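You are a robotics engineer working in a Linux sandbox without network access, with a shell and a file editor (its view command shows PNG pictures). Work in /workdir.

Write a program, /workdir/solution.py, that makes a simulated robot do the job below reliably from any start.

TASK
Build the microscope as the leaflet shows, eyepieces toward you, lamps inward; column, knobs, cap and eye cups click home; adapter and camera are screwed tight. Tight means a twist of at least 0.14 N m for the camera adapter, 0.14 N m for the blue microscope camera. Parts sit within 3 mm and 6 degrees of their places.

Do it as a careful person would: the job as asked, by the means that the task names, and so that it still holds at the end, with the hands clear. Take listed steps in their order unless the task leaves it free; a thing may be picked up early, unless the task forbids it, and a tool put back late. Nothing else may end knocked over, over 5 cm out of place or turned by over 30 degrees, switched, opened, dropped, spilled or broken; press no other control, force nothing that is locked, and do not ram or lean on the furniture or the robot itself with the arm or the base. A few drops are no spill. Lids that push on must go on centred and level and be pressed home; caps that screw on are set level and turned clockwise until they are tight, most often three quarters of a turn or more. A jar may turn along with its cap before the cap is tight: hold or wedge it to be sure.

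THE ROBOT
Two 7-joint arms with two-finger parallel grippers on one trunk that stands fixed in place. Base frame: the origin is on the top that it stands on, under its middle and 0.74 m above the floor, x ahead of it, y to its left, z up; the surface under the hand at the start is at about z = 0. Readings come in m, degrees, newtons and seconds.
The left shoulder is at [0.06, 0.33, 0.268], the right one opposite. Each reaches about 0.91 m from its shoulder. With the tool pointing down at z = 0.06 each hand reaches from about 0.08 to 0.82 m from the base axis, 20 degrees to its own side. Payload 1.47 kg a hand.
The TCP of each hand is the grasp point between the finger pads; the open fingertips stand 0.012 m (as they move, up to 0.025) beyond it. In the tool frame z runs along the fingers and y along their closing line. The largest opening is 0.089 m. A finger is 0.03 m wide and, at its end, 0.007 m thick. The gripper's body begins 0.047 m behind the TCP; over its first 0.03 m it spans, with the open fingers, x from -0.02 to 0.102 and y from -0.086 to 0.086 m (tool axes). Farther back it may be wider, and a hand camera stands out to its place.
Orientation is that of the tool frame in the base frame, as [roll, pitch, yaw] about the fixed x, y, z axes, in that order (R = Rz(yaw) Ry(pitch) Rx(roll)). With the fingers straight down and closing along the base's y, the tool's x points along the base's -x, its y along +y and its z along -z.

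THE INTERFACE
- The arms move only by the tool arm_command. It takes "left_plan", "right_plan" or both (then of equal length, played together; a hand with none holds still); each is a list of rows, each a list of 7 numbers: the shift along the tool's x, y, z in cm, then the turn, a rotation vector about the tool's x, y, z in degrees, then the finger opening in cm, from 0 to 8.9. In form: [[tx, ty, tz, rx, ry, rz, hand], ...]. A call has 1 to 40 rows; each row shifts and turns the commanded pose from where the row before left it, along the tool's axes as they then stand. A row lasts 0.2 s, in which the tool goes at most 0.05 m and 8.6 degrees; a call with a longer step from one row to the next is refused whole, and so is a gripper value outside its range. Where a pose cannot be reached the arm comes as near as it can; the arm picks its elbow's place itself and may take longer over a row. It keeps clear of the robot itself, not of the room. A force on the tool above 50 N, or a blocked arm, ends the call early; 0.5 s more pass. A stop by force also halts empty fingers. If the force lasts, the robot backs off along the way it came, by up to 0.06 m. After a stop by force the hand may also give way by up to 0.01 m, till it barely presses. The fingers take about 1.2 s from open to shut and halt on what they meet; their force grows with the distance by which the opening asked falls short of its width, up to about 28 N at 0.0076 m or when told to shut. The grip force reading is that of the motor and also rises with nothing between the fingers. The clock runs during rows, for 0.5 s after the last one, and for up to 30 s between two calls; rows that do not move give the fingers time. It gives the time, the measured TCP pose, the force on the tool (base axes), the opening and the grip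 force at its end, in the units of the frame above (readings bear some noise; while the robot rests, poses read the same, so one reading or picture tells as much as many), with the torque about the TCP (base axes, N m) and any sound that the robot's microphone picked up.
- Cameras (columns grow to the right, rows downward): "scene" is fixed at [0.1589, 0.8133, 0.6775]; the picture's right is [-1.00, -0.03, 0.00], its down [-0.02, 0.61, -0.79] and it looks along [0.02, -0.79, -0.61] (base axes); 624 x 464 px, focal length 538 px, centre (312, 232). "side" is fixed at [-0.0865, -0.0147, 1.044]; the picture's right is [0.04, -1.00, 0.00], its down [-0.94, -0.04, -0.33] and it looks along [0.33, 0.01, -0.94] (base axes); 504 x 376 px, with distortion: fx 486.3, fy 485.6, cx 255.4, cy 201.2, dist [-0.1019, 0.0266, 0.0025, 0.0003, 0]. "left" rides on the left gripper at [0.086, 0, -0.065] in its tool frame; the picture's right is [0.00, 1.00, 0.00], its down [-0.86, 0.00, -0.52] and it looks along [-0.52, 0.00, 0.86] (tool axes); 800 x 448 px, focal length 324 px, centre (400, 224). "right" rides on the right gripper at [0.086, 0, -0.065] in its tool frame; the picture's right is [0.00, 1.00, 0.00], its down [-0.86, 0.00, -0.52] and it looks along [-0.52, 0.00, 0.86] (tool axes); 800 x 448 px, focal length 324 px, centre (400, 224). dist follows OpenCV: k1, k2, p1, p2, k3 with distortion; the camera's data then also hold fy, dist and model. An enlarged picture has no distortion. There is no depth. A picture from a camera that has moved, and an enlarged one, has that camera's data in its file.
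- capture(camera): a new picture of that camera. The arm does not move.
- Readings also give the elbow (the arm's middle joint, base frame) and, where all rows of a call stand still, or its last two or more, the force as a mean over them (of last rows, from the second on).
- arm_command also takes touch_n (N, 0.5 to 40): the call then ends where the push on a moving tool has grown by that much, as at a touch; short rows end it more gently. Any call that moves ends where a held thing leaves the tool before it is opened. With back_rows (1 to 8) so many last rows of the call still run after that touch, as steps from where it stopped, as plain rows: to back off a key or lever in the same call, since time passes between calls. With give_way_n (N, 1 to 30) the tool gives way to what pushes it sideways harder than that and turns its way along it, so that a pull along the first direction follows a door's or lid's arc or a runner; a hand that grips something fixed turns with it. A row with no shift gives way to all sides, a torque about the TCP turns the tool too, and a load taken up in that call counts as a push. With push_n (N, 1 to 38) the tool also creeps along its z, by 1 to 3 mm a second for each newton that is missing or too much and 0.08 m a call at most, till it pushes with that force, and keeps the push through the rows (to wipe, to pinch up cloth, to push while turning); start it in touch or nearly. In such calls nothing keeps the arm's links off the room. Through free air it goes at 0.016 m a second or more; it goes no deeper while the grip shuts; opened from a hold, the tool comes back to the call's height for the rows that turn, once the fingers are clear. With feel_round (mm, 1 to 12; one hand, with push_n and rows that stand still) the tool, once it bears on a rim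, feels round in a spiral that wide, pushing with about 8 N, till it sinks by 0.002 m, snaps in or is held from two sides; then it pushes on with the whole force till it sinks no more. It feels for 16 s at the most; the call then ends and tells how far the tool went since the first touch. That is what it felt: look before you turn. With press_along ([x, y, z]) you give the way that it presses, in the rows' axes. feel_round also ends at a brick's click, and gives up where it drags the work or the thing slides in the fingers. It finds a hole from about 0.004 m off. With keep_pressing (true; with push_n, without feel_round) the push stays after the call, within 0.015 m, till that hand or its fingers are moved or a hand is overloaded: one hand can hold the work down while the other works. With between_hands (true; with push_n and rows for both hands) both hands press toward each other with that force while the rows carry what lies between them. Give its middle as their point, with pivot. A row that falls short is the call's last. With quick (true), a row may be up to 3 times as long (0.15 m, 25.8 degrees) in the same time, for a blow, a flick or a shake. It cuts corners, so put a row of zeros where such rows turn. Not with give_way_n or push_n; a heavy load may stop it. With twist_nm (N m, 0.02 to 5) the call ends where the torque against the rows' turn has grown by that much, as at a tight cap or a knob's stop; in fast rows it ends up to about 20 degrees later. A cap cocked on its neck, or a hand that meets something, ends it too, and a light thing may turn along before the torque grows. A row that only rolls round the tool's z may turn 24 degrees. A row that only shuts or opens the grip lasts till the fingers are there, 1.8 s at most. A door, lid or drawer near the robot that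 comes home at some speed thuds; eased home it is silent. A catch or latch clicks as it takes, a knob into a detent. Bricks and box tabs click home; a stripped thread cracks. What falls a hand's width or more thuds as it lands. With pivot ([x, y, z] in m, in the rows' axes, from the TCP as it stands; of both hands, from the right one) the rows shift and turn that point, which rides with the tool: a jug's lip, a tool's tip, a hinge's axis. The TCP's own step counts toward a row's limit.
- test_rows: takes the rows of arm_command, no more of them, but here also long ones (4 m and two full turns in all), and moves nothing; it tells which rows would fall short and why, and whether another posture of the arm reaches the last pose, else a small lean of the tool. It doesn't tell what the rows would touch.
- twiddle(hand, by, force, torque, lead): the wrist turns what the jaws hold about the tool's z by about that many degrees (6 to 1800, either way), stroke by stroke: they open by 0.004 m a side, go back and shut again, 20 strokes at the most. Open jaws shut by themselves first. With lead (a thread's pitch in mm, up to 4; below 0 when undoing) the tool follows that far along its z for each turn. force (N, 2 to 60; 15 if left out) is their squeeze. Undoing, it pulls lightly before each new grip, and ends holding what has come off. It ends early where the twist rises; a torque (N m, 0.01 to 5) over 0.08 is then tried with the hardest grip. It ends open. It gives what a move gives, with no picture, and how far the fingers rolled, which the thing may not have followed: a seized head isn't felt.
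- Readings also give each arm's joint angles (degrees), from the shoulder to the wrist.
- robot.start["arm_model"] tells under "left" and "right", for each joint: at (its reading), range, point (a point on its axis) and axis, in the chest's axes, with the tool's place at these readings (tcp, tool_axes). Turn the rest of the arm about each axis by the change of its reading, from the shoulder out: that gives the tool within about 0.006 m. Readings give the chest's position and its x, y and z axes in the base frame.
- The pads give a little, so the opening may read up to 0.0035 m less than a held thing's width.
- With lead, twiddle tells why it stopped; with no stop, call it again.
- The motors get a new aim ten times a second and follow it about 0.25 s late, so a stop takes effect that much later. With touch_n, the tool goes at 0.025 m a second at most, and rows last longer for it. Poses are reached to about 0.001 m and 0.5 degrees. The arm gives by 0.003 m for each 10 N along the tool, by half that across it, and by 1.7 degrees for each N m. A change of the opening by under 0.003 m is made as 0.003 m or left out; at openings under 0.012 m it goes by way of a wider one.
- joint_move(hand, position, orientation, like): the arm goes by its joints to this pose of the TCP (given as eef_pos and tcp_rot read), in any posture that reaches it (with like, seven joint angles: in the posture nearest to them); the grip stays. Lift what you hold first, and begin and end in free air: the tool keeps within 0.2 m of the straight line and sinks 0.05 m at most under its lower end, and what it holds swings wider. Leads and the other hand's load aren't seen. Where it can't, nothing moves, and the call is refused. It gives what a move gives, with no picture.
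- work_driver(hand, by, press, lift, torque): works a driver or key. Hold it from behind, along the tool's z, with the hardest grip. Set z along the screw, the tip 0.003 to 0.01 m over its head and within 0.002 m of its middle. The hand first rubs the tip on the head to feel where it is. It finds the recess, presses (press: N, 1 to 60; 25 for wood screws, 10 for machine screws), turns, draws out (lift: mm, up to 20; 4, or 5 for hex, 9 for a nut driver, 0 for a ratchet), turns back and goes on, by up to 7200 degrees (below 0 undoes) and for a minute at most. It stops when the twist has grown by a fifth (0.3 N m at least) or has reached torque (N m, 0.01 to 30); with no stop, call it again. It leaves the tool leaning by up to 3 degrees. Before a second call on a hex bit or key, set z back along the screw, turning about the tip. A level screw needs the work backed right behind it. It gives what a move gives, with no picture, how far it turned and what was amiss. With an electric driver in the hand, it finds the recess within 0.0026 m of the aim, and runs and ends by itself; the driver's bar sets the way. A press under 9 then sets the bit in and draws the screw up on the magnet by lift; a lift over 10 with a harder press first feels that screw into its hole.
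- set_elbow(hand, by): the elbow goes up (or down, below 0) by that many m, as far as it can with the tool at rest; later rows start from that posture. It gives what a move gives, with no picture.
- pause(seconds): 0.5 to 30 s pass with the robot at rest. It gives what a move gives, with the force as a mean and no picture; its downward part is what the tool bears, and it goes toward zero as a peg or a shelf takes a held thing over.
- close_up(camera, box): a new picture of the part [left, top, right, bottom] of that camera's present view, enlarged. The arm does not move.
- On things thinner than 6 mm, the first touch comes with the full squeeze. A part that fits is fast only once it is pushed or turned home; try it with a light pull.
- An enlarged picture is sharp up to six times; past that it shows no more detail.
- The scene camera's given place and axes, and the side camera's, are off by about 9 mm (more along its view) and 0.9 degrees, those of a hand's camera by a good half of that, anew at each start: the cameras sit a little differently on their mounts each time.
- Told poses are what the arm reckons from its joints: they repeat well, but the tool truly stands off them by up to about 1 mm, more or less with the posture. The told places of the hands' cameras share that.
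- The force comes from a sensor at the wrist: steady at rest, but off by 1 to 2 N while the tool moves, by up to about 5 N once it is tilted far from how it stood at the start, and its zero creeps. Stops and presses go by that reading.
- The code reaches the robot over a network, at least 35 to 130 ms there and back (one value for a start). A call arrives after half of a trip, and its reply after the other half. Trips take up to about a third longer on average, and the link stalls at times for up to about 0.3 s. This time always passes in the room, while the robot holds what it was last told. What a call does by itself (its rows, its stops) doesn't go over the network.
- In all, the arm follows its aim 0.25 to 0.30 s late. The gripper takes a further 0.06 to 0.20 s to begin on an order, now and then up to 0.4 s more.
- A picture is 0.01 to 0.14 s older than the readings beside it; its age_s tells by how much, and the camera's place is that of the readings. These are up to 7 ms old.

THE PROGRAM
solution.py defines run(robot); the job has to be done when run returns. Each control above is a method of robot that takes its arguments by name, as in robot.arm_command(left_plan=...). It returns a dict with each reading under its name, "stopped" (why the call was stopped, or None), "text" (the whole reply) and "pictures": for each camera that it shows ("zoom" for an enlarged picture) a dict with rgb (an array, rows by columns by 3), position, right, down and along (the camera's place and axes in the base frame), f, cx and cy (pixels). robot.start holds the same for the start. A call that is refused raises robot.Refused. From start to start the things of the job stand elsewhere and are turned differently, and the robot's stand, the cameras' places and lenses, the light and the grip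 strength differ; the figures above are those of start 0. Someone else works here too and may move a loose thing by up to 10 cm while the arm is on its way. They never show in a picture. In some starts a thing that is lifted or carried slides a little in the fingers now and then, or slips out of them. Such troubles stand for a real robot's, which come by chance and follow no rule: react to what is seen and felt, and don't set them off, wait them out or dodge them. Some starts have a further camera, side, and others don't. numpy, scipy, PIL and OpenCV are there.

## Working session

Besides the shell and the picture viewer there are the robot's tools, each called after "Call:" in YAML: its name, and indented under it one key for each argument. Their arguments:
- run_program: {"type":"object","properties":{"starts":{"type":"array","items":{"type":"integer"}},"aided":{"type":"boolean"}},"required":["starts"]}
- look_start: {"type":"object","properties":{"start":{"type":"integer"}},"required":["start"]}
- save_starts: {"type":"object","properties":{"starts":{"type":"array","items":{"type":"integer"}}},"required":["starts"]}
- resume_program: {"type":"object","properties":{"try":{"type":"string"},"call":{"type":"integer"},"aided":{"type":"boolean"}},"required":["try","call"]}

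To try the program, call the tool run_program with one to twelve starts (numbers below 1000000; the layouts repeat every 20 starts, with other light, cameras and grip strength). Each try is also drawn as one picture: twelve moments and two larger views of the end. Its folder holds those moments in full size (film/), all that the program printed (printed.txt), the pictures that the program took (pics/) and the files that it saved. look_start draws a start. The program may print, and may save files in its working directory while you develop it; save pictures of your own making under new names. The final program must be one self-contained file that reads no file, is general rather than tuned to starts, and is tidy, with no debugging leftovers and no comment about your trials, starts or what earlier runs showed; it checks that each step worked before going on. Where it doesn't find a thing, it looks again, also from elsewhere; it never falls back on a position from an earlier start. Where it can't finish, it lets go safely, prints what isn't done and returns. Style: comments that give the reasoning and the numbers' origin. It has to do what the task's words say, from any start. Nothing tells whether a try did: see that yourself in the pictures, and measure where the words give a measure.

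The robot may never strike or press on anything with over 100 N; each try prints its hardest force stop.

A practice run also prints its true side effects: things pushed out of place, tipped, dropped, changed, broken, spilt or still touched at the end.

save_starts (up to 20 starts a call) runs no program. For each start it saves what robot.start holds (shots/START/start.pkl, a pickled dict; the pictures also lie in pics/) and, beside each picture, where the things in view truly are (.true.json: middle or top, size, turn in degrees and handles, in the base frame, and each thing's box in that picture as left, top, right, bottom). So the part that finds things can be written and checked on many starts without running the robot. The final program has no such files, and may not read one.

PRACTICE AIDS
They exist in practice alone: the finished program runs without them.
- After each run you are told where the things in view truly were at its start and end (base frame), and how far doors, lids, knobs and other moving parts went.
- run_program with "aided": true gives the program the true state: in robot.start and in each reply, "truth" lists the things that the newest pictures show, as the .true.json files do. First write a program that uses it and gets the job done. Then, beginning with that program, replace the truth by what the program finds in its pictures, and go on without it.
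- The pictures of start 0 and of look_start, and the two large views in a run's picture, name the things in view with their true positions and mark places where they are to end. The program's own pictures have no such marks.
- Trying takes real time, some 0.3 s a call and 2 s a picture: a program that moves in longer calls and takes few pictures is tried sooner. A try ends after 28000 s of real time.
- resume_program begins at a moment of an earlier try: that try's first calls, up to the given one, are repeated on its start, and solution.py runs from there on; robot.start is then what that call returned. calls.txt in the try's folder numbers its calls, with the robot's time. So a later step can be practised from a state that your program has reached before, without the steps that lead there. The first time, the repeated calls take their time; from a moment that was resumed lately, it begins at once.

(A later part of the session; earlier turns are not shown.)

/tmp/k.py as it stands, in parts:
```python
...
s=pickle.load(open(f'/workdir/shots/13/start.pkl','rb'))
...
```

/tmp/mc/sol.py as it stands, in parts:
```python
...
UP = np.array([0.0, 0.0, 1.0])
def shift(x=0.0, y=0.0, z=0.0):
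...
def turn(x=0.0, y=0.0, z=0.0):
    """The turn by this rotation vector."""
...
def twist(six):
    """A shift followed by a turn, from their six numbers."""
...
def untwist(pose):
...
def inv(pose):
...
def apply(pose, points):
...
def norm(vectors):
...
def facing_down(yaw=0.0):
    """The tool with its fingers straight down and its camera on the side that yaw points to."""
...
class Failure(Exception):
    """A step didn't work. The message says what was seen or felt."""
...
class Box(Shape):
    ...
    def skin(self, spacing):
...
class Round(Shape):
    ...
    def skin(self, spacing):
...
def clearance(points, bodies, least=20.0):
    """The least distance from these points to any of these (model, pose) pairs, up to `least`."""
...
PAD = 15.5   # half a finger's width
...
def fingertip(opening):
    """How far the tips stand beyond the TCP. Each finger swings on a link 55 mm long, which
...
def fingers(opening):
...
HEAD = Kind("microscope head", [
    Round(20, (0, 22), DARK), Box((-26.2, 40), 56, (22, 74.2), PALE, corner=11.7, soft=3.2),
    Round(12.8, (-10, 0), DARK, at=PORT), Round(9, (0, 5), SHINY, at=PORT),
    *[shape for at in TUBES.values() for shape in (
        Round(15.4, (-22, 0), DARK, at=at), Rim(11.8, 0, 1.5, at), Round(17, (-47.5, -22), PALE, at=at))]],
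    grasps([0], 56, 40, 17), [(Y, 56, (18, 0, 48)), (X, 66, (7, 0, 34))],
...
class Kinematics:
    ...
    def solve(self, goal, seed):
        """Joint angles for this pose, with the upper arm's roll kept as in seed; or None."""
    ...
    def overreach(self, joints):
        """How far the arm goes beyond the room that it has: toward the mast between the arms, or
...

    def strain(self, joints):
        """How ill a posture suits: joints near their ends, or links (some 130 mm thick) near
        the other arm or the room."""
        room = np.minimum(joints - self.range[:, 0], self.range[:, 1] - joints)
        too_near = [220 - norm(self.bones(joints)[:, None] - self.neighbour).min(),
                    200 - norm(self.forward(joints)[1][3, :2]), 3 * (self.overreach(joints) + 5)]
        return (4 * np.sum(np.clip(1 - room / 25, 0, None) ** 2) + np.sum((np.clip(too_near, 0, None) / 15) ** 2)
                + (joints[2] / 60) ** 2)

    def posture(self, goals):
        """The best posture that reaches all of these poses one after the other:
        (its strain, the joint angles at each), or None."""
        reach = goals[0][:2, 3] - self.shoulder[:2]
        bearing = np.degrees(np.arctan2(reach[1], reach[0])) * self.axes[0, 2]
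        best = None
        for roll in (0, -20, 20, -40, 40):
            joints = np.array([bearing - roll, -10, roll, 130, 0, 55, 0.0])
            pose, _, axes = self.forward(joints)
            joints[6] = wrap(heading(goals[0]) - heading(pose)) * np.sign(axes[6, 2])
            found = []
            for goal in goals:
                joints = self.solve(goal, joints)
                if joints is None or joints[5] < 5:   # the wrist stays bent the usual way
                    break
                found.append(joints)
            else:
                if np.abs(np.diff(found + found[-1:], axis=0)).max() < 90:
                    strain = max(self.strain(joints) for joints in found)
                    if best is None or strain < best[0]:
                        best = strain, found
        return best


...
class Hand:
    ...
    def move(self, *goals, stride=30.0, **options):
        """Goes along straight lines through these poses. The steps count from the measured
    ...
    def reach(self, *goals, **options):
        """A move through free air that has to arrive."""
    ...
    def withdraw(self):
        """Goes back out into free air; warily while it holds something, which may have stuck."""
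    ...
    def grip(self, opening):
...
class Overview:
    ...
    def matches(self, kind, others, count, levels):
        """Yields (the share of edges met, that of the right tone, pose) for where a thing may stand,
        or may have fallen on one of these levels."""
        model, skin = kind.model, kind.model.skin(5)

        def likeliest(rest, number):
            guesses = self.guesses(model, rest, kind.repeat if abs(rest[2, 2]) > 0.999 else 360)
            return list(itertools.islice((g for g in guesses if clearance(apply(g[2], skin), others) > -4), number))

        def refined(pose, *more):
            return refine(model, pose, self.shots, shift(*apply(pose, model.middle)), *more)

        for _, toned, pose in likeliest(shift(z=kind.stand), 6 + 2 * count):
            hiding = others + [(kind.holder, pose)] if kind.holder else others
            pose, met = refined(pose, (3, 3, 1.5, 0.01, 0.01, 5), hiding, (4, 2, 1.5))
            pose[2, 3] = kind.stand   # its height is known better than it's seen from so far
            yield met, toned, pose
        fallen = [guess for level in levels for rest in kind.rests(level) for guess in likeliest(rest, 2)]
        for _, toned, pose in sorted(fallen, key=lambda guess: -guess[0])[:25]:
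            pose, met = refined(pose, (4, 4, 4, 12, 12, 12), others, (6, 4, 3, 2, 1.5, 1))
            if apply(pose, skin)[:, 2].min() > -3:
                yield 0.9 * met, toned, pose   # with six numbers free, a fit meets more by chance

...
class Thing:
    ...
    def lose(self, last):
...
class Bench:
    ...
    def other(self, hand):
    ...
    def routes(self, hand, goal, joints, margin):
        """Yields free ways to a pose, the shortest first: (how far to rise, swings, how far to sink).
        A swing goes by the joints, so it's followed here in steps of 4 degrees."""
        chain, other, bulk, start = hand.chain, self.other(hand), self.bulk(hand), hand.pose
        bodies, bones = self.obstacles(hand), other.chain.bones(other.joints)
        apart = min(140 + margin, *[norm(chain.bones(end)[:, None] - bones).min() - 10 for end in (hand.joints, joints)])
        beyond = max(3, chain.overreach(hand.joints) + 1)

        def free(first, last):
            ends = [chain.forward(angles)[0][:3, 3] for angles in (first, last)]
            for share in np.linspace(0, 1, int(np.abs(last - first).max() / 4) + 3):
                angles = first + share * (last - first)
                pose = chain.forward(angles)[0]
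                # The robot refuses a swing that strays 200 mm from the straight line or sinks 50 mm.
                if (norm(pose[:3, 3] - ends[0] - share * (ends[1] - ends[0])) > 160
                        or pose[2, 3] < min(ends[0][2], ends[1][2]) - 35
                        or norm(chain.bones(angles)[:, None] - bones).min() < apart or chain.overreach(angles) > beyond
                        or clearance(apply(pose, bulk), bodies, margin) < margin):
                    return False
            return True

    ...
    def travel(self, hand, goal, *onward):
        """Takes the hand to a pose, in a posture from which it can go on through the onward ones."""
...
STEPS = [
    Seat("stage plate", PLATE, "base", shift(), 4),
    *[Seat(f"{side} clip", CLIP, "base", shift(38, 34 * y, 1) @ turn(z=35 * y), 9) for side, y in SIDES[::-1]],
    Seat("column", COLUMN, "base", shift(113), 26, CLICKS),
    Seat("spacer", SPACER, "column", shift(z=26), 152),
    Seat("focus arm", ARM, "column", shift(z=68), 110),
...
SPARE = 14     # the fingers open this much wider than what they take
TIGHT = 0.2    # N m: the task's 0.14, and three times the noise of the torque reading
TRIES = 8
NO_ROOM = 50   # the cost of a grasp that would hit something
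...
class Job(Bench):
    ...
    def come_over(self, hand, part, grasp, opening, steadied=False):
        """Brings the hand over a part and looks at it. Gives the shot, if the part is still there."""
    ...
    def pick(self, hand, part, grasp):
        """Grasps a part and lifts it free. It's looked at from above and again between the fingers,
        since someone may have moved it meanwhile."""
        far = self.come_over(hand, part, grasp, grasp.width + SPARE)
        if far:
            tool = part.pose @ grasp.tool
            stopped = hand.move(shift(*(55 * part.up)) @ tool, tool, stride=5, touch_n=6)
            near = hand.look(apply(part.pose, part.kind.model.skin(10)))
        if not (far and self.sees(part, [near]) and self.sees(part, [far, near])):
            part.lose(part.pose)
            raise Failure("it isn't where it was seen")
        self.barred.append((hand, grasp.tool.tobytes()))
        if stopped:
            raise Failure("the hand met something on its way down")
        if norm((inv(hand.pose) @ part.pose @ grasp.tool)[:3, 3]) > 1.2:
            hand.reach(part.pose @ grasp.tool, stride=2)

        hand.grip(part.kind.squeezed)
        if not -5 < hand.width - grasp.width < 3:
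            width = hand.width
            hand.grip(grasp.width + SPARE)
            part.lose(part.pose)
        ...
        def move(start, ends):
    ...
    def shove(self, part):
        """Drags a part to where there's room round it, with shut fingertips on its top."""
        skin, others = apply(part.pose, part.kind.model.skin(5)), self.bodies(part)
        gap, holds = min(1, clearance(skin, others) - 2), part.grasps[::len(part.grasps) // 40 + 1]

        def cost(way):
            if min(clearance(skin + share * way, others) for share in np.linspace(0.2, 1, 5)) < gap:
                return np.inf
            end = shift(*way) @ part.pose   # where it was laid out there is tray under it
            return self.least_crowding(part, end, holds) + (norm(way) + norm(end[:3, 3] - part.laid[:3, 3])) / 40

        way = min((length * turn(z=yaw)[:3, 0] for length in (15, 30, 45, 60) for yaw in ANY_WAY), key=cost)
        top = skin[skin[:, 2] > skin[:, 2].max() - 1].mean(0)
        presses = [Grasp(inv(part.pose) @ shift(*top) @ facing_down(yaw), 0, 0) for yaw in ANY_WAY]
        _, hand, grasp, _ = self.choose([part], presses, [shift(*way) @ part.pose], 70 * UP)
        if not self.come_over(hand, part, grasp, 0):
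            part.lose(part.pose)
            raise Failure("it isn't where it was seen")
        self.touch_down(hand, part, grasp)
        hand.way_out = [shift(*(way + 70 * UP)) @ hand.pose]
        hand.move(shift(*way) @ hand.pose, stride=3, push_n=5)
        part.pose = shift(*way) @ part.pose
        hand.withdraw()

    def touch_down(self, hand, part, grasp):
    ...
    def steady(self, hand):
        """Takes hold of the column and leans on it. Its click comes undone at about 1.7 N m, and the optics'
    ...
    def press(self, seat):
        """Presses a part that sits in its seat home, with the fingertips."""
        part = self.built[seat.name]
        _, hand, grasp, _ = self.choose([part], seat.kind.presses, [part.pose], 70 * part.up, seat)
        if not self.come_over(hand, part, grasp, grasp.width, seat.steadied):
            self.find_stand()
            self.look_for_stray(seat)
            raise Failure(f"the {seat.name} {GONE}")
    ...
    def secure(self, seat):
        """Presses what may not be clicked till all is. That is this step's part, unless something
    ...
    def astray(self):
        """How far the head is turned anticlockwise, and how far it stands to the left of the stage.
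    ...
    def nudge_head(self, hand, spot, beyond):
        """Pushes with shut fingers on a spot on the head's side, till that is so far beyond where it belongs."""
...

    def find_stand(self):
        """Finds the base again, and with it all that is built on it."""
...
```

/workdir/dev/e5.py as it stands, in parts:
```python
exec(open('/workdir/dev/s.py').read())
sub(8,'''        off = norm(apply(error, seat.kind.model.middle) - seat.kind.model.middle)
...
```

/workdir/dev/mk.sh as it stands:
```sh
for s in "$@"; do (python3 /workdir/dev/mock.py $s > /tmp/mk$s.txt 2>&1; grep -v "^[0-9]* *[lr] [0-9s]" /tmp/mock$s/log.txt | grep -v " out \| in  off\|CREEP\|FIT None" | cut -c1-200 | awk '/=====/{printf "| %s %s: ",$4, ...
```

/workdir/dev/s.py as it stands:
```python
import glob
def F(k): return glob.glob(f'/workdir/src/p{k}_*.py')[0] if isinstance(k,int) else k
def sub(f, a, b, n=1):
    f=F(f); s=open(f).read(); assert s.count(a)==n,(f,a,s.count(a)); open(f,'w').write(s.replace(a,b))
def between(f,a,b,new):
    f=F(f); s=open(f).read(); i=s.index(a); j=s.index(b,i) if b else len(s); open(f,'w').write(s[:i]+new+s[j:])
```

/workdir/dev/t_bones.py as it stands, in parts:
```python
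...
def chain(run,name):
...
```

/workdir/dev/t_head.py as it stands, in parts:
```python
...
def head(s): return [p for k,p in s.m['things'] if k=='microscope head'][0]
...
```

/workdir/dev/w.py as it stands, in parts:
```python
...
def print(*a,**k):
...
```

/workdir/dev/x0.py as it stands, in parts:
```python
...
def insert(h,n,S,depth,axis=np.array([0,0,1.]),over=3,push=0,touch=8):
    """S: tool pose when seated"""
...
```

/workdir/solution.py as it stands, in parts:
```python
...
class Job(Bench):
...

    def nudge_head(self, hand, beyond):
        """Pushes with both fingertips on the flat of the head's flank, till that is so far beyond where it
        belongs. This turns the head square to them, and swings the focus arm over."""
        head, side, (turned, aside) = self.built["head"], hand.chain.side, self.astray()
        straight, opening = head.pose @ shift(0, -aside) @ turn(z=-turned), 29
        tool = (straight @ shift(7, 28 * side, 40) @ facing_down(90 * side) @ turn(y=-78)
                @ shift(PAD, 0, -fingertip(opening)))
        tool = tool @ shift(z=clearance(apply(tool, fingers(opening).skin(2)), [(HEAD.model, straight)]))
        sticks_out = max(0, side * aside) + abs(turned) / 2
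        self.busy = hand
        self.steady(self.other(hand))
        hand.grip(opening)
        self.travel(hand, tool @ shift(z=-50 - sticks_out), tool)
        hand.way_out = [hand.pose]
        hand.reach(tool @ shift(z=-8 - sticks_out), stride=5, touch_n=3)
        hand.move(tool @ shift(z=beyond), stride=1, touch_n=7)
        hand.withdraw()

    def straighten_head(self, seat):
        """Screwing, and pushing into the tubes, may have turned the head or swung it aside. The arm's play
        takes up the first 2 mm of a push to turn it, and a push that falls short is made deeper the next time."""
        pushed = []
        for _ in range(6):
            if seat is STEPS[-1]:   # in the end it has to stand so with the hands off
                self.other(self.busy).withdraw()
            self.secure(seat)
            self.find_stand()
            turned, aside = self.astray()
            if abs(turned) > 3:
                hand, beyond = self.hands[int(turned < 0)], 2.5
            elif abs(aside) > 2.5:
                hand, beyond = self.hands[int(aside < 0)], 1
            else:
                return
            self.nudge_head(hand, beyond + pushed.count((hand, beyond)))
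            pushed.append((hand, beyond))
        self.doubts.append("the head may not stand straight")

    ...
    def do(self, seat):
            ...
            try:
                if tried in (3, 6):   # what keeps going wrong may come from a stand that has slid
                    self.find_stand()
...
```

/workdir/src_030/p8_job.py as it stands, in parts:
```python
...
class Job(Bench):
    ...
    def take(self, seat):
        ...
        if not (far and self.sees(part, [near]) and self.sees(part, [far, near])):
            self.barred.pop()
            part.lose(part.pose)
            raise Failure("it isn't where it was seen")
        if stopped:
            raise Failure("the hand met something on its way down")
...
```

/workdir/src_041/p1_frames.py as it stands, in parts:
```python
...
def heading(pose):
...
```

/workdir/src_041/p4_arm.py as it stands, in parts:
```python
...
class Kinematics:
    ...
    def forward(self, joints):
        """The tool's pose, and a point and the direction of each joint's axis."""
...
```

```bash
cd /workdir; cat >> /tmp/k.py <<'EOF'
print()
A=K.forward(q0)[0]; B=K.forward(q1)[0]; C=K.forward(np.array([44,-29,4,146,6,67,42.]))[0]
print('ends z axis',A[:3,2],B[:3,2],'block',C[:3,2],heading(C))
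for sh in (.4,.5,.55,.6):
    T=K.forward(q0+sh*(q1-q0))[0]; print(sh,T[:3,2],heading(T),T[:3,3])
EOF
python3 /tmp/k.py | tail -6; awk '$1>=519 && $1<=526' runs/027_start0/log.txt | sed 's/  */ /g' | cut -c1-520;  awk '$1>=536 && $1<=541' runs/027_start0/log.txt | sed 's/  */ /g' | cut -c1-520; awk '$1>=559 && $1<=566' runs/027_start0/log.txt | sed 's/  */ /g' | cut -c1-520; awk '$1>=575 && $1<=580' runs/027_start0/log.txt | sed 's/  */ /g' | cut -c1-520
```

```text
ends z axis [-0.4   0.01 -0.92] [ 0.2  -0.01 -0.98] block [-0.09 -0.01 -1.  ] 2.8899775171876314
0.4 [-0.17 -0.17 -0.97] 1.8490869308464568 [ 260.78 -146.39  175.73]
0.5 [-0.1  -0.18 -0.98] 2.150266704729989 [ 255.99 -107.3   201.19]
0.55 [-0.07 -0.18 -0.98] 2.2167012958662164 [251.03 -87.78 214.23]
0.6 [-0.03 -0.18 -0.98] 2.2101198167474214 [244.4  -68.47 227.45]
519 r 16 {'touch_n': 6} t1145 p [ 271.6 -288.1 34. ] y0 F [-0.3 -0.4 -0.5] M [0.06, -0.02, 0.01] w50.0 
520 SEE eye cup [520] True met [0.86] moved [-0.3 -0.1 0.3 0. -0. -0. ] at [ 265.3 -287.9 5.2 0. -0. 0.1]
520 SEE eye cup [518, 520] True met [0.88] moved [ 0.7 0.1 0.2 -0. -0. 0. ] at [ 266. -287.8 5.4 0. -0. 0.1]
521 r 1 t1147 p [ 271.9 -288.1 34.3] y0 F [-0.2 -0.4 -0.3] M [0.08, -0.03, 0.01] w33.6 
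522 r 4 {'touch_n': 25} t1148 p [ 272. -288. 41.7] y0 F [-0.4 -0.2 -0.7] M [0.04, -0.03, 0.01] w33.3 
523 r 4 t1151 p [ 271.8 -287.6 82.1] y0 F [-0.5 -0.3 -0.5] M [0.06, -0.04, 0.0] w33.3 
524 r swing t1152 p [ 274.6 -161.4 203.3] y-0 F [-0.3 0.2 0.6] M [0.0, -0.05, 0.03] w33.3 q [ 31 -33 6 150 4 70 35] ['the right forearm leant on something, up to 76 N', 'hardest press of base, trunk or arm so far: 56 N', 'stops so far: 1', 'stopped (right hand): the arm was blocked (forearm on something outside); the commanded pose is now the measured one']
524 PRINT The left eye cup: the right arm was stopped on its way (stopped (right hand): the arm was blocked (forearm on something outside); the commanded pose is now the measured one).
525 REFUSED joint_move was refused: it found no way there; nothing moved
526 r 4 t1156 p [ 272.5 -160.2 218.7] y0 F [-0.5 -0.1 -0.2] M [0.02, -0.07, 0.02] w33.3 ['the right forearm leant on something, up to 58 N', 'hardest press of base, trunk or arm so far: 58 N', 'stops so far: 2', 'stopped in row 3 (right hand): the arm was blocked (forearm on something outside); the commanded pose is now the measured one']
526 PRINT The left eye cup: the right hand fell 25 mm short.
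536 SEE eye cup [536] True met [0.86] moved [-0.2 -0.2 0.2 0. -0. -0.1] at [ 265.6 -287. 5. -0.1 0.3 0. ]
536 SEE eye cup [534, 536] True met [0.86] moved [ 0.4 0.3 0.2 0. -0. 0. ] at [ 266.1 -286.7 5.2 -0.1 0.3 0. ]
537 r 1 t1182 p [ 271.7 -283.3 34.2] y30 F [-0.1 -0.2 -0.4] M [0.05, -0.01, 0.02] w33.3 ['hardest press of base, trunk or arm so far: 58 N', 'stops so far: 2']
538 r 4 {'touch_n': 25} t1184 p [ 271.7 -283.4 41.6] y30 F [-0.1 -0.1 -0.8] M [0.01, 0.01, 0.02] w33.3 ['hardest press of base, trunk or arm so far: 58 N', 'stops so far: 2']
539 r 4 t1186 p [ 271.5 -283.3 82.2] y30 F [-0.4 -0.2 -0.8] M [0.03, -0.03, 0.02] w33.3 ['hardest press of base, trunk or arm so far: 58 N', 'stops so far: 2']
540 r swing t1189 p [ 277.6 -167.6 191.3] y22 F [-0.3 0. -0.2] M [0.02, -0.06, 0.03] w33.3 q [ 28 -32 10 151 2 68 12] ['the right forearm leant on something, up to 68 N', 'hardest press of base, trunk or arm so far: 58 N', 'stops so far: 3', 'stopped (right hand): the arm was blocked (forearm on something outside); the commanded pose is now the measured one']
540 PRINT The left eye cup: the right arm was stopped on its way (stopped (right hand): the arm was blocked (forearm on something outside); the commanded pose is now the measured one).
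541 REFUSED joint_move was refused: it found no way there; nothing moved
559 r 1 t1225 p [ 272.4 -288.9 33.7] y-30 F [-0.8 -0.5 0.1] M [0.09, -0.08, -0.01] w33.6 ['hardest press of base, trunk or arm so far: 58 N', 'stops so far: 3']
560 r 4 {'touch_n': 25} t1226 p [ 272.2 -288.9 41.2] y-30 F [-0.5 -0.6 -0.4] M [0.11, -0.07, -0.02] w33.6 ['hardest press of base, trunk or arm so far: 58 N', 'stops so far: 3']
561 r 4 t1228 p [ 272.2 -288.4 81.7] y-30 F [-0.7 -0.6 -0.4] M [0.11, -0.09, -0.02] w33.6 ['hardest press of base, trunk or arm so far: 58 N', 'stops so far: 3']
562 r swing t1230 p [ 287.1 -223.5 141.4] y-25 F [-0.6 -0.6 -0.3] M [0.1, -0.07, 0.0] w33.6 q [ 18 -30 2 159 9 61 39] ['the right forearm leant on something, up to 74 N', 'hardest press of base, trunk or arm so far: 58 N', 'stops so far: 4', 'stopped (right hand): the arm was blocked (forearm on something outside); the commanded pose is now the measured one']
562 PRINT The left eye cup: the right arm was stopped on its way (stopped (right hand): the arm was blocked (forearm on something outside); the commanded pose is now the measured one).
563 REFUSED joint_move was refused: it found no way there; nothing moved
564 REFUSED joint_move was refused: it found no way there; nothing moved
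565 r swing t1235 p [ 289.2 -195.8 169.5] y-23 F [-0.5 -0.5 -0.3] M [0.09, -0.08, 0.0] w33.6 q [ 24 -32 2 155 7 65 45] ['the right forearm leant on something, up to 61 N', 'hardest press of base, trunk or arm so far: 58 N', 'stops so far: 5', 'stopped (right hand): the arm was blocked (forearm on something outside); the commanded pose is now the measured one']
565 PRINT The left eye cup: the right arm was stopped on its way (stopped (right hand): the arm was blocked (forearm on something outside); the commanded pose is now the measured one).
566 r swing t1236 p [ 272.5 -288.6 73.4] y-30 F [-0.6 -0.6 -0.2] M [0.11, -0.08, -0.01] w33.6 q [ 4 -23 0 167 11 51 25] ['hardest press of base, trunk or arm so far: 58 N', 'stops so far: 5']
575 SEE eye cup [575] True met [0.94] moved [ 0.2 -0.2 0.4 0. 0. -0. ] at [ 268.2 -287.3 4.8 -0.1 -0.3 0.4]
575 SEE eye cup [573, 575] True met [0.96] moved [-0.2 0.1 0.2 -0. -0. -0. ] at [ 268. -287.2 5. -0.1 -0.3 0.4]
576 r 1 t1264 p [ 273.5 -290.7 33.9] y151 F [-1. -0.7 0.6] M [0.13, -0.1, -0.02] w32.5 ['hardest press of base, trunk or arm so far: 58 N', 'stops so far: 5']
577 r 4 {'touch_n': 25} t1265 p [ 273.4 -290.6 41.2] y151 F [-0.8 -0.7 -0.1] M [0.12, -0.11, -0.02] w31.8 ['hardest press of base, trunk or arm so far: 58 N', 'stops so far: 5']
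578 r 4 t1267 p [ 273.6 -290.4 81.9] y151 F [-0.8 -0.9 -0.3] M [0.16, -0.11, -0.03] w31.8 ['hardest press of base, trunk or arm so far: 58 N', 'stops so far: 5']
579 r swing t1270 p [ 290.5 -228.2 143.4] y154 F [-0.4 -0.5 -0.1] M [0.09, -0.06, 0.0] w31.8 q [ 20 -31 -1 159 6 61 -138] ['the right forearm leant on something, up to 198 N', 'hardest press of base, trunk or arm so far: 163 N', 'stops so far: 6', 'stopped (right hand): the arm was blocked (forearm on something outside); the commanded pose is now the measured one']
579 PRINT The left eye cup: the right arm was stopped on its way (stopped (right hand): the arm was blocked (forearm on something outside); the commanded pose is now the measured one).
579 Traceback (most recent call last):
579 PRINT FAILED left eye cup Failure("the left eye cup couldn't be fitted in 7 tries")
```

```bash
cd /workdir; awk '$1>=636 && $1<=708' runs/041_start15/log.txt | sed 's/  */ /g' | cut -c1-200 | grep -v "swing\|SEE"; awk '$1>=554 && $1<=566' runs/041_start13/log.txt | sed 's/  */ /g' | cut -c1-200 | grep -v "swing\|SEE"
```

```text
636 HEAD -15.5 0.3 True
637 l 3 t1226 p [375.2 109.3 170.9] y90 F [-12.8 0.3 11.6] M [-0.82, 0.0, -0.05] w20.0 
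638 l 3 t1227 p [375.2 109.3 170.9] y90 F [-12.8 0.2 11.8] M [-0.79, -0.03, -0.05] w20.0 
639 l 3 t1228 p [375.1 109.3 170.9] y90 F [-9.9 0.3 7.9] M [-0.82, -0.06, -0.11] w20.0 
640 l 3 t1230 p [375.1 109.3 170.9] y90 F [-9.8 0.1 7.8] M [-0.83, -0.03, -0.12] w20.0 
641 l 3 t1231 p [375.2 109.3 170.9] y90 F [-12.8 0.5 11.8] M [-0.79, -0.02, -0.06] w20.0 
642 l 3 t1232 p [375.1 109.3 170.9] y90 F [-9.7 0.2 7.8] M [-0.84, -0.03, -0.14] w20.0 
643 l 3 t1233 p [375.2 109.3 170.9] y90 F [-10.6 0.5 10.8] M [-0.82, 0.01, -0.13] w20.0 
644 l 3 {'keep_pressing': True, 'push_n': 14.454264882517917} t1234 p [375.2 109.3 170.9] y90 F [-10.5 0.1 10.7] M [-0.81, 0.0, -0.13] w20.0 q [ -8 -1 7 153 83 78 29] 
645 r 1 t1236 p [250.7 92.1 364.7] y180 F [-0.5 -0.5 0.8] M [0.07, -0.07, 0.0] w29.2 S[ 10 0 -14] 
647 r 5 t1251 p [ 430. -358.8 480.8] y0 F [-0.7 -0.5 1.1] M [0.07, -0.11, 0.01] w29.2 S[ 9 0 -14] 
649 r 11 {'touch_n': 3} t1257 p [268.3 22. 156.1] y-86 F [-1. -0.1 1.5] M [-0.23, -0.02, -0.12] w29.2 S[ 9 0 -14] 
650 r 21 {'touch_n': 7} t1260 p [268.4 31.8 154.1] y-88 F [-0.5 -1.1 1.4] M [-0.16, -0.01, -0.08] w29.2 S[ 8 0 -11] ['TOUCH']
651 r 4 t1262 p [267.4 -18.1 165.7] y-87 F [-0.7 0. 1.4] M [-0.22, -0.01, -0.07] w29.2 S[ 9 0 -14] 
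653 r 4 t1269 p [ 429.7 -359.3 440.4] y0 F [-0.9 -0.3 0.9] M [0.05, -0.14, 0.01] w29.2 S[ 9 0 -14] 
655 HEAD -12.2 0.5 True
656 l 3 {'keep_pressing': True, 'push_n': 14.454649368008806} t1276 p [375.3 109.3 170.8] y90 F [-10.3 0. 10.6] M [-0.8, 0.02, -0.13] w20.0 q [ -8 -1 7 153 83 78 29] 
657 r 1 t1277 p [251.7 92. 364.3] y180 F [-0.8 -0.4 0.8] M [0.05, -0.12, 0.01] w29.2 S[ 9 0 -14] 
659 r 5 t1294 p [ 429.5 -358.9 480.8] y-0 F [-0.7 -0.4 1. ] M [0.05, -0.12, 0.0] w29.2 S[ 9 0 -14] 
661 r 11 {'touch_n': 3} t1299 p [269. 24.5 157.1] y-87 F [-0.7 -0.4 1.4] M [-0.2, -0.01, -0.06] w29.2 S[ 9 0 -14] 
662 r 20 {'touch_n': 7} t1303 p [269.7 33. 153.8] y-86 F [-0.9 -1.2 1.8] M [-0.19, -0.02, -0.13] w29.2 S[ 9 0 -14] ['TOUCH']
663 r 4 t1304 p [266.8 -16.3 164.8] y-86 F [-0.7 -0.1 1.3] M [-0.19, -0.01, -0.07] w29.2 S[ 9 0 -14] 
665 r 4 t1313 p [ 430.1 -359.2 440.2] y0 F [-0.8 -0.3 1. ] M [0.04, -0.12, 0.02] w29.2 S[ 9 0 -13] 
667 HEAD -8.4 0.4 True
668 l 3 {'keep_pressing': True, 'push_n': 14.454696270939747} t1320 p [375.4 109.2 170.7] y90 F [-9.9 -0.1 10.3] M [-0.79, 0.0, -0.13] w20.0 q [ -8 -1 7 153 83 78 29] 
669 r 1 t1321 p [252.1 92.4 364.6] y180 F [-0.6 -0.5 1. ] M [0.07, -0.08, 0.01] w29.2 S[ 9 0 -14] 
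671 r 5 t1336 p [ 429.7 -359. 480.1] y0 F [-0.9 0. 0.9] M [0.01, -0.13, 0.02] w29.2 S[ 9 0 -13] 
673 r 11 {'touch_n': 3} t1342 p [269.8 25.8 156. ] y-87 F [-0.9 -0.2 1.2] M [-0.18, -0.02, -0.08] w29.2 S[ 9 1 -13] 
674 r 19 {'touch_n': 7} t1345 p [269.9 34.1 154.7] y-87 F [-1.2 -1.8 1.6] M [-0.16, -0.02, -0.13] w29.2 S[ 9 1 -13] ['TOUCH']
675 r 4 t1346 p [266.8 -13.9 164.8] y-87 F [-1.2 0. 1.1] M [-0.17, -0.03, -0.13] w29.2 S[ 9 0 -13] 
677 r 5 t1354 p [ 429.2 -358.9 480.4] y-0 F [-0.5 -0.2 1.1] M [0.02, -0.08, 0.01] w29.2 S[ 8 1 -13] 
679 HEAD -5.6 0.4 True
680 l 3 t1361 p [375.6 109.2 170.6] y90 F [-12.8 0.3 11.7] M [-0.79, -0.02, -0.05] w20.0 
681 l 3 t1362 p [375.5 109.1 170.6] y90 F [-9.7 0. 7.7] M [-0.84, -0.03, -0.13] w20.0 
682 l 3 t1363 p [375.6 109.2 170.6] y90 F [-10.6 0.3 10.9] M [-0.79, 0.0, -0.11] w20.0 
683 l 3 {'keep_pressing': True, 'push_n': 14.45463414101436} t1364 p [375.6 109.1 170.6] y90 F [-10.6 0.4 10.9] M [-0.8, 0.0, -0.1] w20.0 q [ -8 -1 7 153 83 78 29] 
684 r 1 t1365 p [252.8 92.4 364.4] y180 F [-0.5 0.1 1.2] M [-0.01, -0.07, 0.02] w29.2 S[ 9 0 -14] 
686 r 5 t1382 p [ 429.7 -359.7 480.2] y0 F [-0.7 0. 1. ] M [-0.01, -0.1, 0.01] w29.2 S[ 9 0 -14] 
688 r 11 {'touch_n': 3} t1387 p [269.8 27.3 156.2] y-87 F [-0.9 0. 1.4] M [-0.21, -0.02, -0.08] w29.2 S[ 9 0 -14] 
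689 r 19 {'touch_n': 7} t1390 p [270.2 35. 154.3] y-88 F [-0.9 -0.2 1.7] M [-0.25, -0.01, -0.09] w29.2 S[ 12 0 -15] ['TOUCH']
690 r 4 t1392 p [268.8 -13.2 164.9] y-86 F [-0.7 0.1 1.7] M [-0.26, -0.01, -0.06] w29.2 S[ 9 1 -13] 
692 r 5 t1399 p [ 429.9 -358.9 480.8] y0 F [-0.5 -0.2 1.1] M [0.02, -0.07, 0.01] w29.2 S[ 10 0 -14] 
694 HEAD -3.0 0.3 True
695 l 3 {'keep_pressing': True, 'push_n': 14.454623892873764} t1404 p [375.9 108.9 170.6] y90 F [-10.5 0.2 10.7] M [-0.8, 0.0, -0.11] w20.0 q [ -8 -1 7 153 83 78 29] 
696 r 1 t1405 p [252.3 92.2 364.4] y180 F [-0.3 -0.1 1.3] M [0.01, -0.05, 0.02] w29.2 S[ 10 0 -14] 
698 r 5 t1419 p [ 430.4 -359.4 480.2] y0 F [-0.5 0. 1.1] M [-0.01, -0.08, 0.02] w29.2 S[ 9 0 -14] 
700 r 11 {'touch_n': 3} t1424 p [269. 29.1 155.7] y-86 F [-0.9 0.1 1.6] M [-0.24, -0.01, -0.09] w29.2 S[ 9 0 -14] 
701 r 18 {'touch_n': 7} t1428 p [270. 36.3 154. ] y-89 F [-0.9 -1. 1.4] M [-0.2, 0.0, -0.05] w29.2 S[ 9 0 -14] ['TOUCH']
702 r 4 t1429 p [268.2 -11.7 164.5] y-86 F [-0.9 0.3 1.7] M [-0.27, -0.01, -0.1] w29.2 S[ 9 0 -14] 
704 r 4 t1437 p [ 430.4 -359.4 399.4] y0 F [-0.5 0. 1.3] M [-0.01, -0.08, 0.02] w29.2 S[ 9 0 -14] 
705 r 4 t1438 p [ 430.1 -359.2 439.6] y0 F [-0.4 0. 1.1] M [0.0, -0.06, 0.02] w29.2 S[ 9 0 -14] 
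707 HEAD 0.1 0.5 True
707 ===== 15 left eyepiece real 3251
707 CHOSE right lean 24/19 w 30 yaw 30 to -28 10.6s
708 r 1 t1455 p [252.2 92.1 364.1] y-180 F [-0.1 0.1 1.2] M [-0.02, -0.02, 0.02] w44.0 S[ 9 1 -13] 
554 HEAD -6.9 1.0 True
555 l 3 {'keep_pressing': True, 'push_n': 16.864267856856927} t1115 p [375. 109.2 171.8] y90 F [-10. -0.5 12.9] M [-0.27, 0.23, 0.04] w19.8 q [ -9 -1 8 152 82 78 29] 
556 r 1 t1116 p [251.5 90.1 364. ] y180 F [ 0.1 0.5 -0.3] M [-0.09, 0.01, 0.0] w29.1 S[ 9 0 -13] 
558 r 4 t1131 p [ 430.4 -359. 440. ] y0 F [0.1 0.7 0. ] M [-0.11, 0.01, 0.01] w29.1 S[ 9 0 -13] 
560 r 11 {'touch_n': 3} t1136 p [269. 24.9 155.3] y-87 F [ 1. -1.5 -1.1] M [0.19, -0.08, 0.25] w29.1 S[ 9 0 -12] 
561 r 16 {'touch_n': 7} t1140 p [270.9 35.9 152.8] y-87 F [ 2.5 -7.1 0.5] M [0.28, -0.09, 0.14] w29.4 S[ 9 0 -12] 
562 r 4 t1142 p [267.5 -13.9 163.6] y-86 F [ 1.3 -1.3 -1.3] M [0.21, -0.06, 0.28] w29.1 S[ 9 0 -12] 
564 r 4 t1148 p [ 430. -359.7 439.5] y-0 F [-0.2 0.3 -0.2] M [-0.06, -0.05, 0.0] w29.1 S[ 9 0 -12] 
566 HEAD -1.3 1.3 True
566 ===== 15 left eyepiece real 2573
566 CHOSE right lean 24/19 w 30 yaw 30 to -29 8.0s
```

```bash
cd /workdir; awk '$1>=226 && $1<=250' runs/041_start2/log.txt | sed 's/  */ /g' | cut -c1-230; echo; awk '$1>=438 && $1<=462' runs/041_start2/log.txt | sed 's/  */ /g' | cut -c1-230
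```

```text
226 SEE focus arm [226] True met [0.96] moved [ 1.5 -0.1 -1.3 -0. 0. 0. ] at [403.7 314.1 2.7 -0. 0. 0. ]
227 l 18 {'touch_n': 6} t425 p [369.4 314.1 45.1] y-180 F [0.3 0.3 0.1] M [-0.05, 0.03, 0.02] w68.4 
228 SEE focus arm [228] True met [0.88] moved [ 0.5 0.2 -0.5 -0. -0. -0. ] at [404.2 314.3 2.2 -0. -0. -0. ]
228 SEE focus arm [226, 228] True met [0.9] moved [-0.2 -0. 0.1 0. 0. 0. ] at [404. 314.2 2.3 0. -0. 0. ]
229 l 1 t427 p [369.6 314.3 45.1] y180 F [-1.3 0.2 2.9] M [-0.09, 0.19, -0.01] w54.0 
230 l 4 {'touch_n': 25} t428 p [369.7 313.7 53.4] y180 F [ 0.1 0.2 -2.9] M [-0.05, 0.0, 0.01] w54.0 
231 l 4 t430 p [368.9 314.2 93.4] y180 F [-0.1 0. -0.1] M [-0.01, -0.03, 0.02] w40.0 ['stopped in row 4 (left hand): the held thing left the tool; the commanded pose is now the measured one']
231 PRINT The focus arm: it slipped in the fingers.
232 l 3 t432 p [368.9 314.1 93.4] y180 F [0. 0.1 0. ] M [-0.02, 0.0, 0.01] w0.0 
233 l 1 t434 p [368.9 314.2 93.3] y180 F [-0.1 0. -0.1] M [-0.01, -0.03, 0.01] w88.8 
234 l swing t441 p [399.2 205.7 278.2] y90 F [0.2 0.3 0.3] M [-0.03, -0.07, 0.07] w88.8 q [ 33 -9 3 120 -24 89 131] 
236 l swing t442 p [328.7 276.2 278.2] y90 F [-0.1 0. 0.4] M [-0.01, -0.1, 0.04] w88.8 q [ 32 -29 2 138 -25 90 128] 
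238 l swing t444 p [400. 346. 278.8] y90 F [0.3 0.2 0.4] M [-0.02, -0.05, 0.08] w88.8 q [ 19 -22 -1 133 -30 81 116] 
239 FIND focus arm [array([394.7, 323.6, 4. , 0. , 0. , -2.5])] [(0.92, 0.79, 0), (0.84, 0.78, 0), (0.84, 0.73, 0), (0.84, 0.71, 0)]
239 CHOSE left lean 0/0 w 54 yaw 178 to 180 0.1s
240 l 1 t475 p [400.1 344.5 278. ] y90 F [0.2 0.2 0. ] M [-0.01, -0.06, 0.07] w68.1 
241 l swing t477 p [359.9 325.3 114. ] y178 F [0.1 0. 0.1] M [-0.01, 0.0, 0.02] w68.1 q [-37 -29 40 159 25 48 160] 
242 SEE focus arm [242] True met [0.96] moved [ 1.3 -0.3 -1. 0. 0. -0.1] at [396. 323.2 3. 0. 0. -2.6]
243 l 17 {'touch_n': 6} t481 p [361.4 325.1 45.1] y177 F [0.1 0.4 0. ] M [-0.06, 0.01, 0.02] w68.1 
244 SEE focus arm [244] True met [0.92] moved [ 0.4 0. -0.5 0. -0. 0. ] at [396.3 323.3 2.5 0. -0. -2.5]
244 SEE focus arm [242, 244] True met [0.93] moved [-0.2 -0. 0.1 0. 0. 0. ] at [396.2 323.3 2.7 0. -0. -2.5]
245 l 1 t484 p [361.7 324.9 45.2] y177 F [0.3 0.5 0.1] M [-0.11, 0.01, 0.04] w54.0 
246 l 4 {'touch_n': 25} t485 p [361.2 324.7 53.6] y177 F [ 0. 0.3 -2.8] M [-0.05, -0.01, 0.02] w54.0 
247 l 4 t487 p [361.1 324.8 93.4] y177 F [ 0.2 0.3 -2.7] M [-0.06, 0.02, 0.01] w54.0 
248 l swing t494 p [340.1 171.2 333.4] y180 F [ 0.3 0. -2.7] M [-0.01, 0.03, 0.02] w54.0 q [ 32 -30 -2 127 0 84 -150] 
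249 SEE column [249] True met [0.67, 0.34, 0.3, 0.35, 0.28, 0.67] moved [ 0.8 -0.3 -0. -0. 0. 0.1] at [373.3 90.2 24. -0. 0. -0.1]
250 l 5 t496 p [339.5 89.8 330.1] y180 F [ 0.3 0.4 -3.2] M [-0.06, 0.03, 0.02] w54.0 

438 r 18 {'touch_n': 6} t825 p [386.6 -63. 57.5] y-90 F [ 0. -0.3 0.3] M [0.04, 0.01, 0.01] w72.2 
439 SEE objective lens [439] True met [0.92] moved [ 0.2 0.2 0.4 -0. -0. -0. ] at [386.4 -61.3 4.5 0. -0. 0. ]
439 SEE objective lens [437, 439] True met [0.91] moved [-0.1 -0.5 0.2 -0. -0. 0. ] at [386.3 -61.8 4.7 -0. -0. 0. ]
440 r 3 t827 p [386.5 -61.7 58.3] y-90 F [-0.1 -0.5 0.2] M [0.07, 0.0, 0.02] w72.2 
441 r 1 t829 p [386.5 -61.7 58.4] y-90 F [ 0. -0.6 0.6] M [0.07, 0.02, 0.02] w57.7 
442 r 4 {'touch_n': 25} t830 p [387.1 -61.5 66.1] y-90 F [-0.1 -0.3 -0.8] M [0.05, 0.01, 0.01] w57.7 
443 r 5 t833 p [386.3 -61.4 146.5] y-90 F [ 0.5 -0.3 0.3] M [0.05, 0.07, 0.02] w31.4 ['stopped in row 5 (right hand): the held thing left the tool; the commanded pose is now the measured one']
443 PRINT The objective: it slipped in the fingers.
444 r 3 t834 p [386.2 -61.5 146.3] y-90 F [ 0.1 -0.4 0.3] M [0.06, 0.03, 0.0] w0.0 
445 r 1 t836 p [386.1 -61.5 146.2] y-90 F [ 0. -0.3 0.2] M [0.04, 0.01, 0.01] w88.8 
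446 r swing t838 p [399.4 -91.7 280.1] y-90 F [-0.3 0.1 0.6] M [0.03, -0.01, 0.05] w88.8 q [ 50 6 -3 103 -20 95 139] 
448 r swing t839 p [344.8 -21.5 279.4] y-90 F [-0.1 -0.1 0.6] M [0.08, 0.01, 0.04] w88.8 q [ 56 10 2 97 -17 100 148] 
450 r swing t841 p [399.6 48.6 279.8] y-90 F [ 0.1 -0.1 0.4] M [0.05, 0.03, 0.03] w88.8 q [ 56 30 1 68 -18 108 146] 
451 FIND objective lens [array([371.9, -46.6, 4. , -0. , 0. , -0. ])] [(0.65, 0.81, 0), (0.6, 0.81, 1), (0.58, 0.88, 1), (0.6, 0.65, 1)]
451 CHOSE right lean 0/1 w 58 yaw 150 to 150 0.3s
452 r 1 t852 p [399.5 48.3 280.1] y-90 F [ 0. -0.1 0.6] M [0.06, 0.02, 0.04] w71.8 
453 r swing t858 p [371.8 -46.9 207.8] y150 F [ 0.2 -0.6 0.2] M [0.07, 0.04, 0.01] w71.8 q [ 38 -8 4 129 1 59 -109] 
454 r 5 t860 p [370.9 -47. 127.7] y150 F [ 0. -0.5 0.2] M [0.06, 0.02, 0.02] w71.8 
455 SEE objective lens [455] True met [0.96] moved [ 0.2 0. 0.3 -0. -0. -0. ] at [372.1 -46.5 4.3 -0. -0. -0. ]
456 r 16 {'touch_n': 6} t864 p [372.5 -46.8 58.2] y150 F [ 0. -0.4 0.4] M [0.05, 0.03, 0.02] w71.8 
457 SEE objective lens [457] True met [0.89] moved [ 0.4 0.1 0.4 -0. -0. -0. ] at [372.5 -46.5 4.7 -0. -0. -0. ]
457 SEE objective lens [455, 457] True met [0.87] moved [-0.6 0.2 0.3 0. -0. 0. ] at [371.9 -46.2 4.9 0. -0. 0. ]
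458 r 1 t866 p [372.6 -46.7 58.4] y150 F [-0.1 -0.4 0.5] M [0.04, 0.0, 0.01] w57.7 
459 r 4 {'touch_n': 25} t867 p [372.3 -46.9 65.6] y150 F [ 0.1 -0.5 -1. ] M [0.06, 0.04, 0.02] w57.7 
460 r 5 t870 p [372.9 -46.9 146.1] y150 F [ 0. -0.4 -0.8] M [0.05, 0.03, 0.01] w57.7 
461 r swing t871 p [313. 21.6 275.9] y150 F [-0.2 -0.4 -0.9] M [0.06, 0.0, 0.01] w57.7 q [ 51 -8 4 118 0 70 -96] 
462 r swing t873 p [254.8 89.7 276.4] y150 F [ 0.1 -0.5 -0.8] M [0.08, 0.02, 0.01] w57.7 q [ 55 -3 10 112 0 70 -85] ['LIKE [ 65. -3. 0. 112. -1. 70. -84.]']
```

```bash
cd /workdir; cat > /tmp/e2.py <<'EOF'
exec(open('/workdir/dev/s.py').read())
sub(4,'''    def strain(self, joints):''','''    def stances(self, first, last):
        """Yields the postures on the way of a swing, 4 degrees apart, and how far along each is. The TCP goes
        where evenly turned joints take it, but the robot may hold the tool's tilt between those at the ends."""
        ups = np.array([self.forward(end)[0][2, :3] for end in (first, last)])   # in the tool's axes
        for share in np.linspace(0, 1, int(np.abs(last - first).max() / 4) + 3):
            joints = first + share * (last - first)
            yield share, joints
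            pose = self.forward(joints)[0]
            tipped = np.degrees(np.cross((1 - share, share) @ ups, pose[2, :3]))
            levelled = self.solve(pose @ turn(*-tipped), joints) if norm(tipped) > 2 else None
            if levelled is not None:
                yield share, levelled

    def strain(self, joints):''')
sub(4,'''                if joints is None or joints[5] < 5:   # the wrist stays bent the usual way''',
'''                if joints is None or joints[5] < 5 or self.overreach(joints) > 0:   # the wrist stays bent the usual way''')
sub(7,'''        """Yields free ways to a pose, the shortest first: (how far to rise, swings, how far to sink).
        A swing goes by the joints, so it's followed here in steps of 4 degrees."""''','''        """Yields free ways to a pose, the shortest first: (how far to rise, swings, how far to sink)."""''')
sub(7,'''            for share in np.linspace(0, 1, int(np.abs(last - first).max() / 4) + 3):
                angles = first + share * (last - first)
                pose''','''            for share, angles in chain.stances(first, last):
                pose''')
sub(6,'''            if apply(pose, skin)[:, 2].min() > -3:
''','''            points = apply(pose, skin)
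            if abs(points[:, 2].min() - 2) < 5 or abs(clearance(points - 3 * UP, others) + 3) < 4:   # it doesn't float
''')
between(8,'    def nudge_head(self, hand, beyond):','    def find_stand(self):','''    def nudge_head(self, hand, beyond):
        """Sets both fingertips on the flat of the head's flank, and carries it round to where it belongs.
        They have to go round with it: a straight push locks by the pads' friction."""
        head, side, (turned, aside), opening = self.built["head"], hand.chain.side, self.astray(), 29
        tool = (head.pose @ shift(7, 28 * side, 40) @ facing_down(90 * side) @ turn(y=-78)
                @ shift(PAD, 0, -fingertip(opening)))
        tool = tool @ shift(z=clearance(apply(tool, fingers(opening).skin(2)), [(HEAD.model, head.pose)]))
        carry = head.pose @ shift(0, -side * (beyond + max(0, side * aside))) @ turn(z=-turned) @ inv(head.pose)
        self.busy = hand
        self.steady(self.other(hand))
        hand.grip(opening)
        self.travel(hand, tool @ shift(z=-50), tool)
        hand.way_out = [hand.pose]
        hand.reach(tool @ shift(z=-8), stride=5, touch_n=3)
        hand.move(tool @ shift(z=4), stride=1, touch_n=2)
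        start = hand.pose
        hand.way_out.insert(0, carry @ start @ shift(z=-15))
        hand.move(*[start @ twist(share * untwist(inv(start) @ carry @ start)) for share in np.linspace(0.1, 1, 10)],
                  touch_n=9)
        hand.withdraw()

    def straighten_head(self, seat):
        """Screwing, and pushing into the tubes, may have turned the head or swung it aside.
        A push that falls short is made deeper the next time: the stand gives, too."""
        for beyond in (1.5, 2, 2.5, 3, 3, None):
            if seat is STEPS[-1]:   # in the end it has to stand so with the hands off
                self.other(self.busy).withdraw()
            self.secure(seat)
            self.find_stand()
            turned, aside = self.astray()
            if abs(turned) < 2.5 and abs(aside) < 2.5:
                return
            if beyond:
                self.nudge_head(self.busy if abs(turned) >= 2.5 else self.hands[int(aside < 0)], beyond)
        self.doubts.append("the head may not stand straight")

''')
sub(8,'''        far = self.come_over(hand, part, grasp, grasp.width + SPARE)
''','''        self.barred.append((hand, grasp.tool.tobytes()))
        far = self.come_over(hand, part, grasp, grasp.width + SPARE)
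''')
sub(8,'''            part.lose(part.pose)
            raise Failure("it isn't where it was seen")
        self.barred.append((hand, grasp.tool.tobytes()))
        if stopped:''','''            self.barred.pop()
            part.lose(part.pose)
            raise Failure("it isn't where it was seen")
        if stopped:''')
sub(8,'''        if not self.come_over(hand, part, grasp, grasp.width, seat.steadied):
            self.find_stand()''','''        self.barred.append((hand, grasp.tool.tobytes()))
        if not self.come_over(hand, part, grasp, grasp.width, seat.steadied):
            self.find_stand()''')
sub(8,'''        self.barred.append((hand, grasp.tool.tobytes()))
        self.touch_down(hand, part, grasp)
        # A tube''','''        self.touch_down(hand, part, grasp)
        # A tube''')
sub(8,'TRIES = 8','TRIES = 12')
sub(8,'if tried in (3, 6):','if tried % 4 == 3:')
EOF
python3 /tmp/e2.py; cat >> /tmp/k.py <<'EOF'
for sh,q in K.stances(q0,q1):
    if .4<sh<.65: T=K.forward(q)[0]; print(round(sh,2),q.round(),T[:3,2],K.overreach(q).round())
EOF
python3 /tmp/k.py | tail -12; python3 dev/b.py; mkdir -p /tmp/mc; cp solution.py /tmp/mc/sol.py; (python3 dev/mc.py 1 8 1 9 15 12 6 17 8 > /tmp/mc1.txt 2>&1 &); time bash dev/mk.sh 0
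```

```text
0.42 [ 33. -24.  10. 146.   3.  71.  38.] [-0.16 -0.17 -0.97] 4.0
0.42 [ 37. -17.  10. 141.  -3.  77.  45.] [-0.17 -0.33 -0.93] -17.0
0.46 [ 37. -23.  10. 144.   2.  72.  41.] [-0.13 -0.18 -0.97] 4.0
0.46 [ 41. -16.  10. 138.  -4.  78.  49.] [-0.14 -0.34 -0.93] -21.0
0.5 [ 40. -23.   9. 142.   1.  72.  45.] [-0.1  -0.18 -0.98] 2.0
0.5 [ 44. -16.   9. 136.  -5.  79.  52.] [-0.1  -0.34 -0.93] -26.0
0.54 [ 44. -22.   8. 140.  -0.  73.  49.] [-0.07 -0.18 -0.98] 0.0
0.54 [ 48. -15.   8. 133.  -6.  80.  55.] [-0.07 -0.34 -0.94] -30.0
0.58 [ 48. -22.   8. 138.  -1.  74.  53.] [-0.04 -0.18 -0.98] -3.0
0.58 [ 52. -14.   8. 131.  -6.  81.  58.] [-0.04 -0.34 -0.94] -35.0
0.62 [ 52. -21.   7. 135.  -2.  74.  56.] [-0.01 -0.17 -0.99] -6.0
0.62 [ 55. -14.   7. 129.  -7.  82.  61.] [-0.01 -0.33 -0.94] -40.0
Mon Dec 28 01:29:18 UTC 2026
done ['snap', 'snap', 'snap', 'snap', 'snap', 'snap'] []
1204.5999999999983 489
| stage plate: left L22/22 y-150>-150 5.5s | right clip: left L24/24 y30>-5 9.6s | left clip: left L24/24 y-0>35 2.1s | column real: left L0/0 y0>0 0.2s | spacer real: left L29/29 y-90>-90 0.4s | focus arm: left L0/0 y180>180 0.2s | left knob: left L0/1 y-90>90 0.3s | right knob: left L0/1 y90>-90 0.1s | column cap: left L0/0 y97>90 0.2s | left lamp: right L0/0 y90>90 0.3s | right lamp: right L0/0 y90>-90 0.1s | objective real: right L0/1 y60>150 0.6s | head real: right L0/1 y0>0 0.2s | camera adapter: right L0/1 y180>-150 1.2s | camera real: right L0/1 y90>180 1.0s | left eyepiece: right L24/19 y30>-27 9.7s | right eyepiece: right L24/12 y30>-0 3.6s | left eye: right L24/19 y-0>-27 9.3s | right eye: right L24/12 y-0>-0 5.2s 489 PRINT done ['snap', 'snap', 'snap', 'snap', 'snap', 'snap'] []
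489 PRINT 1204.5999999999983 489

real	2m56.980s
user	2m54.244s
sys	0m0.123s
```

```bash
cd /workdir; sed -i 's/pose @ turn(\*-tipped)/pose @ turn(*tipped)/' src/p4_arm.py; python3 /tmp/k.py | tail -8; cat /tmp/mc1.txt; python3 dev/b.py; (bash dev/mk.sh 0 > /tmp/o1.txt 2>&1 &)
```

```text
0.5 [ 40. -23.   9. 142.   1.  72.  45.] [-0.1  -0.18 -0.98] 2.0
0.5 [ 36. -30.   9. 148.   9.  67.  37.] [-0.1  -0.01 -0.99] 24.0
0.54 [ 44. -22.   8. 140.  -0.  73.  49.] [-0.07 -0.18 -0.98] 0.0
0.54 [ 40. -29.   8. 146.   7.  67.  41.] [-0.08 -0.01 -1.  ] 24.0
0.58 [ 48. -22.   8. 138.  -1.  74.  53.] [-0.04 -0.18 -0.98] -3.0
0.58 [ 44. -29.   8. 144.   6.  67.  46.] [-0.05 -0.01 -1.  ] 24.0
0.62 [ 52. -21.   7. 135.  -2.  74.  56.] [-0.01 -0.17 -0.99] -6.0
0.62 [ 48. -28.   7. 142.   4.  67.  50.] [-0.02 -0.01 -1.  ] 22.0
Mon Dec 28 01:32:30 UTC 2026
```

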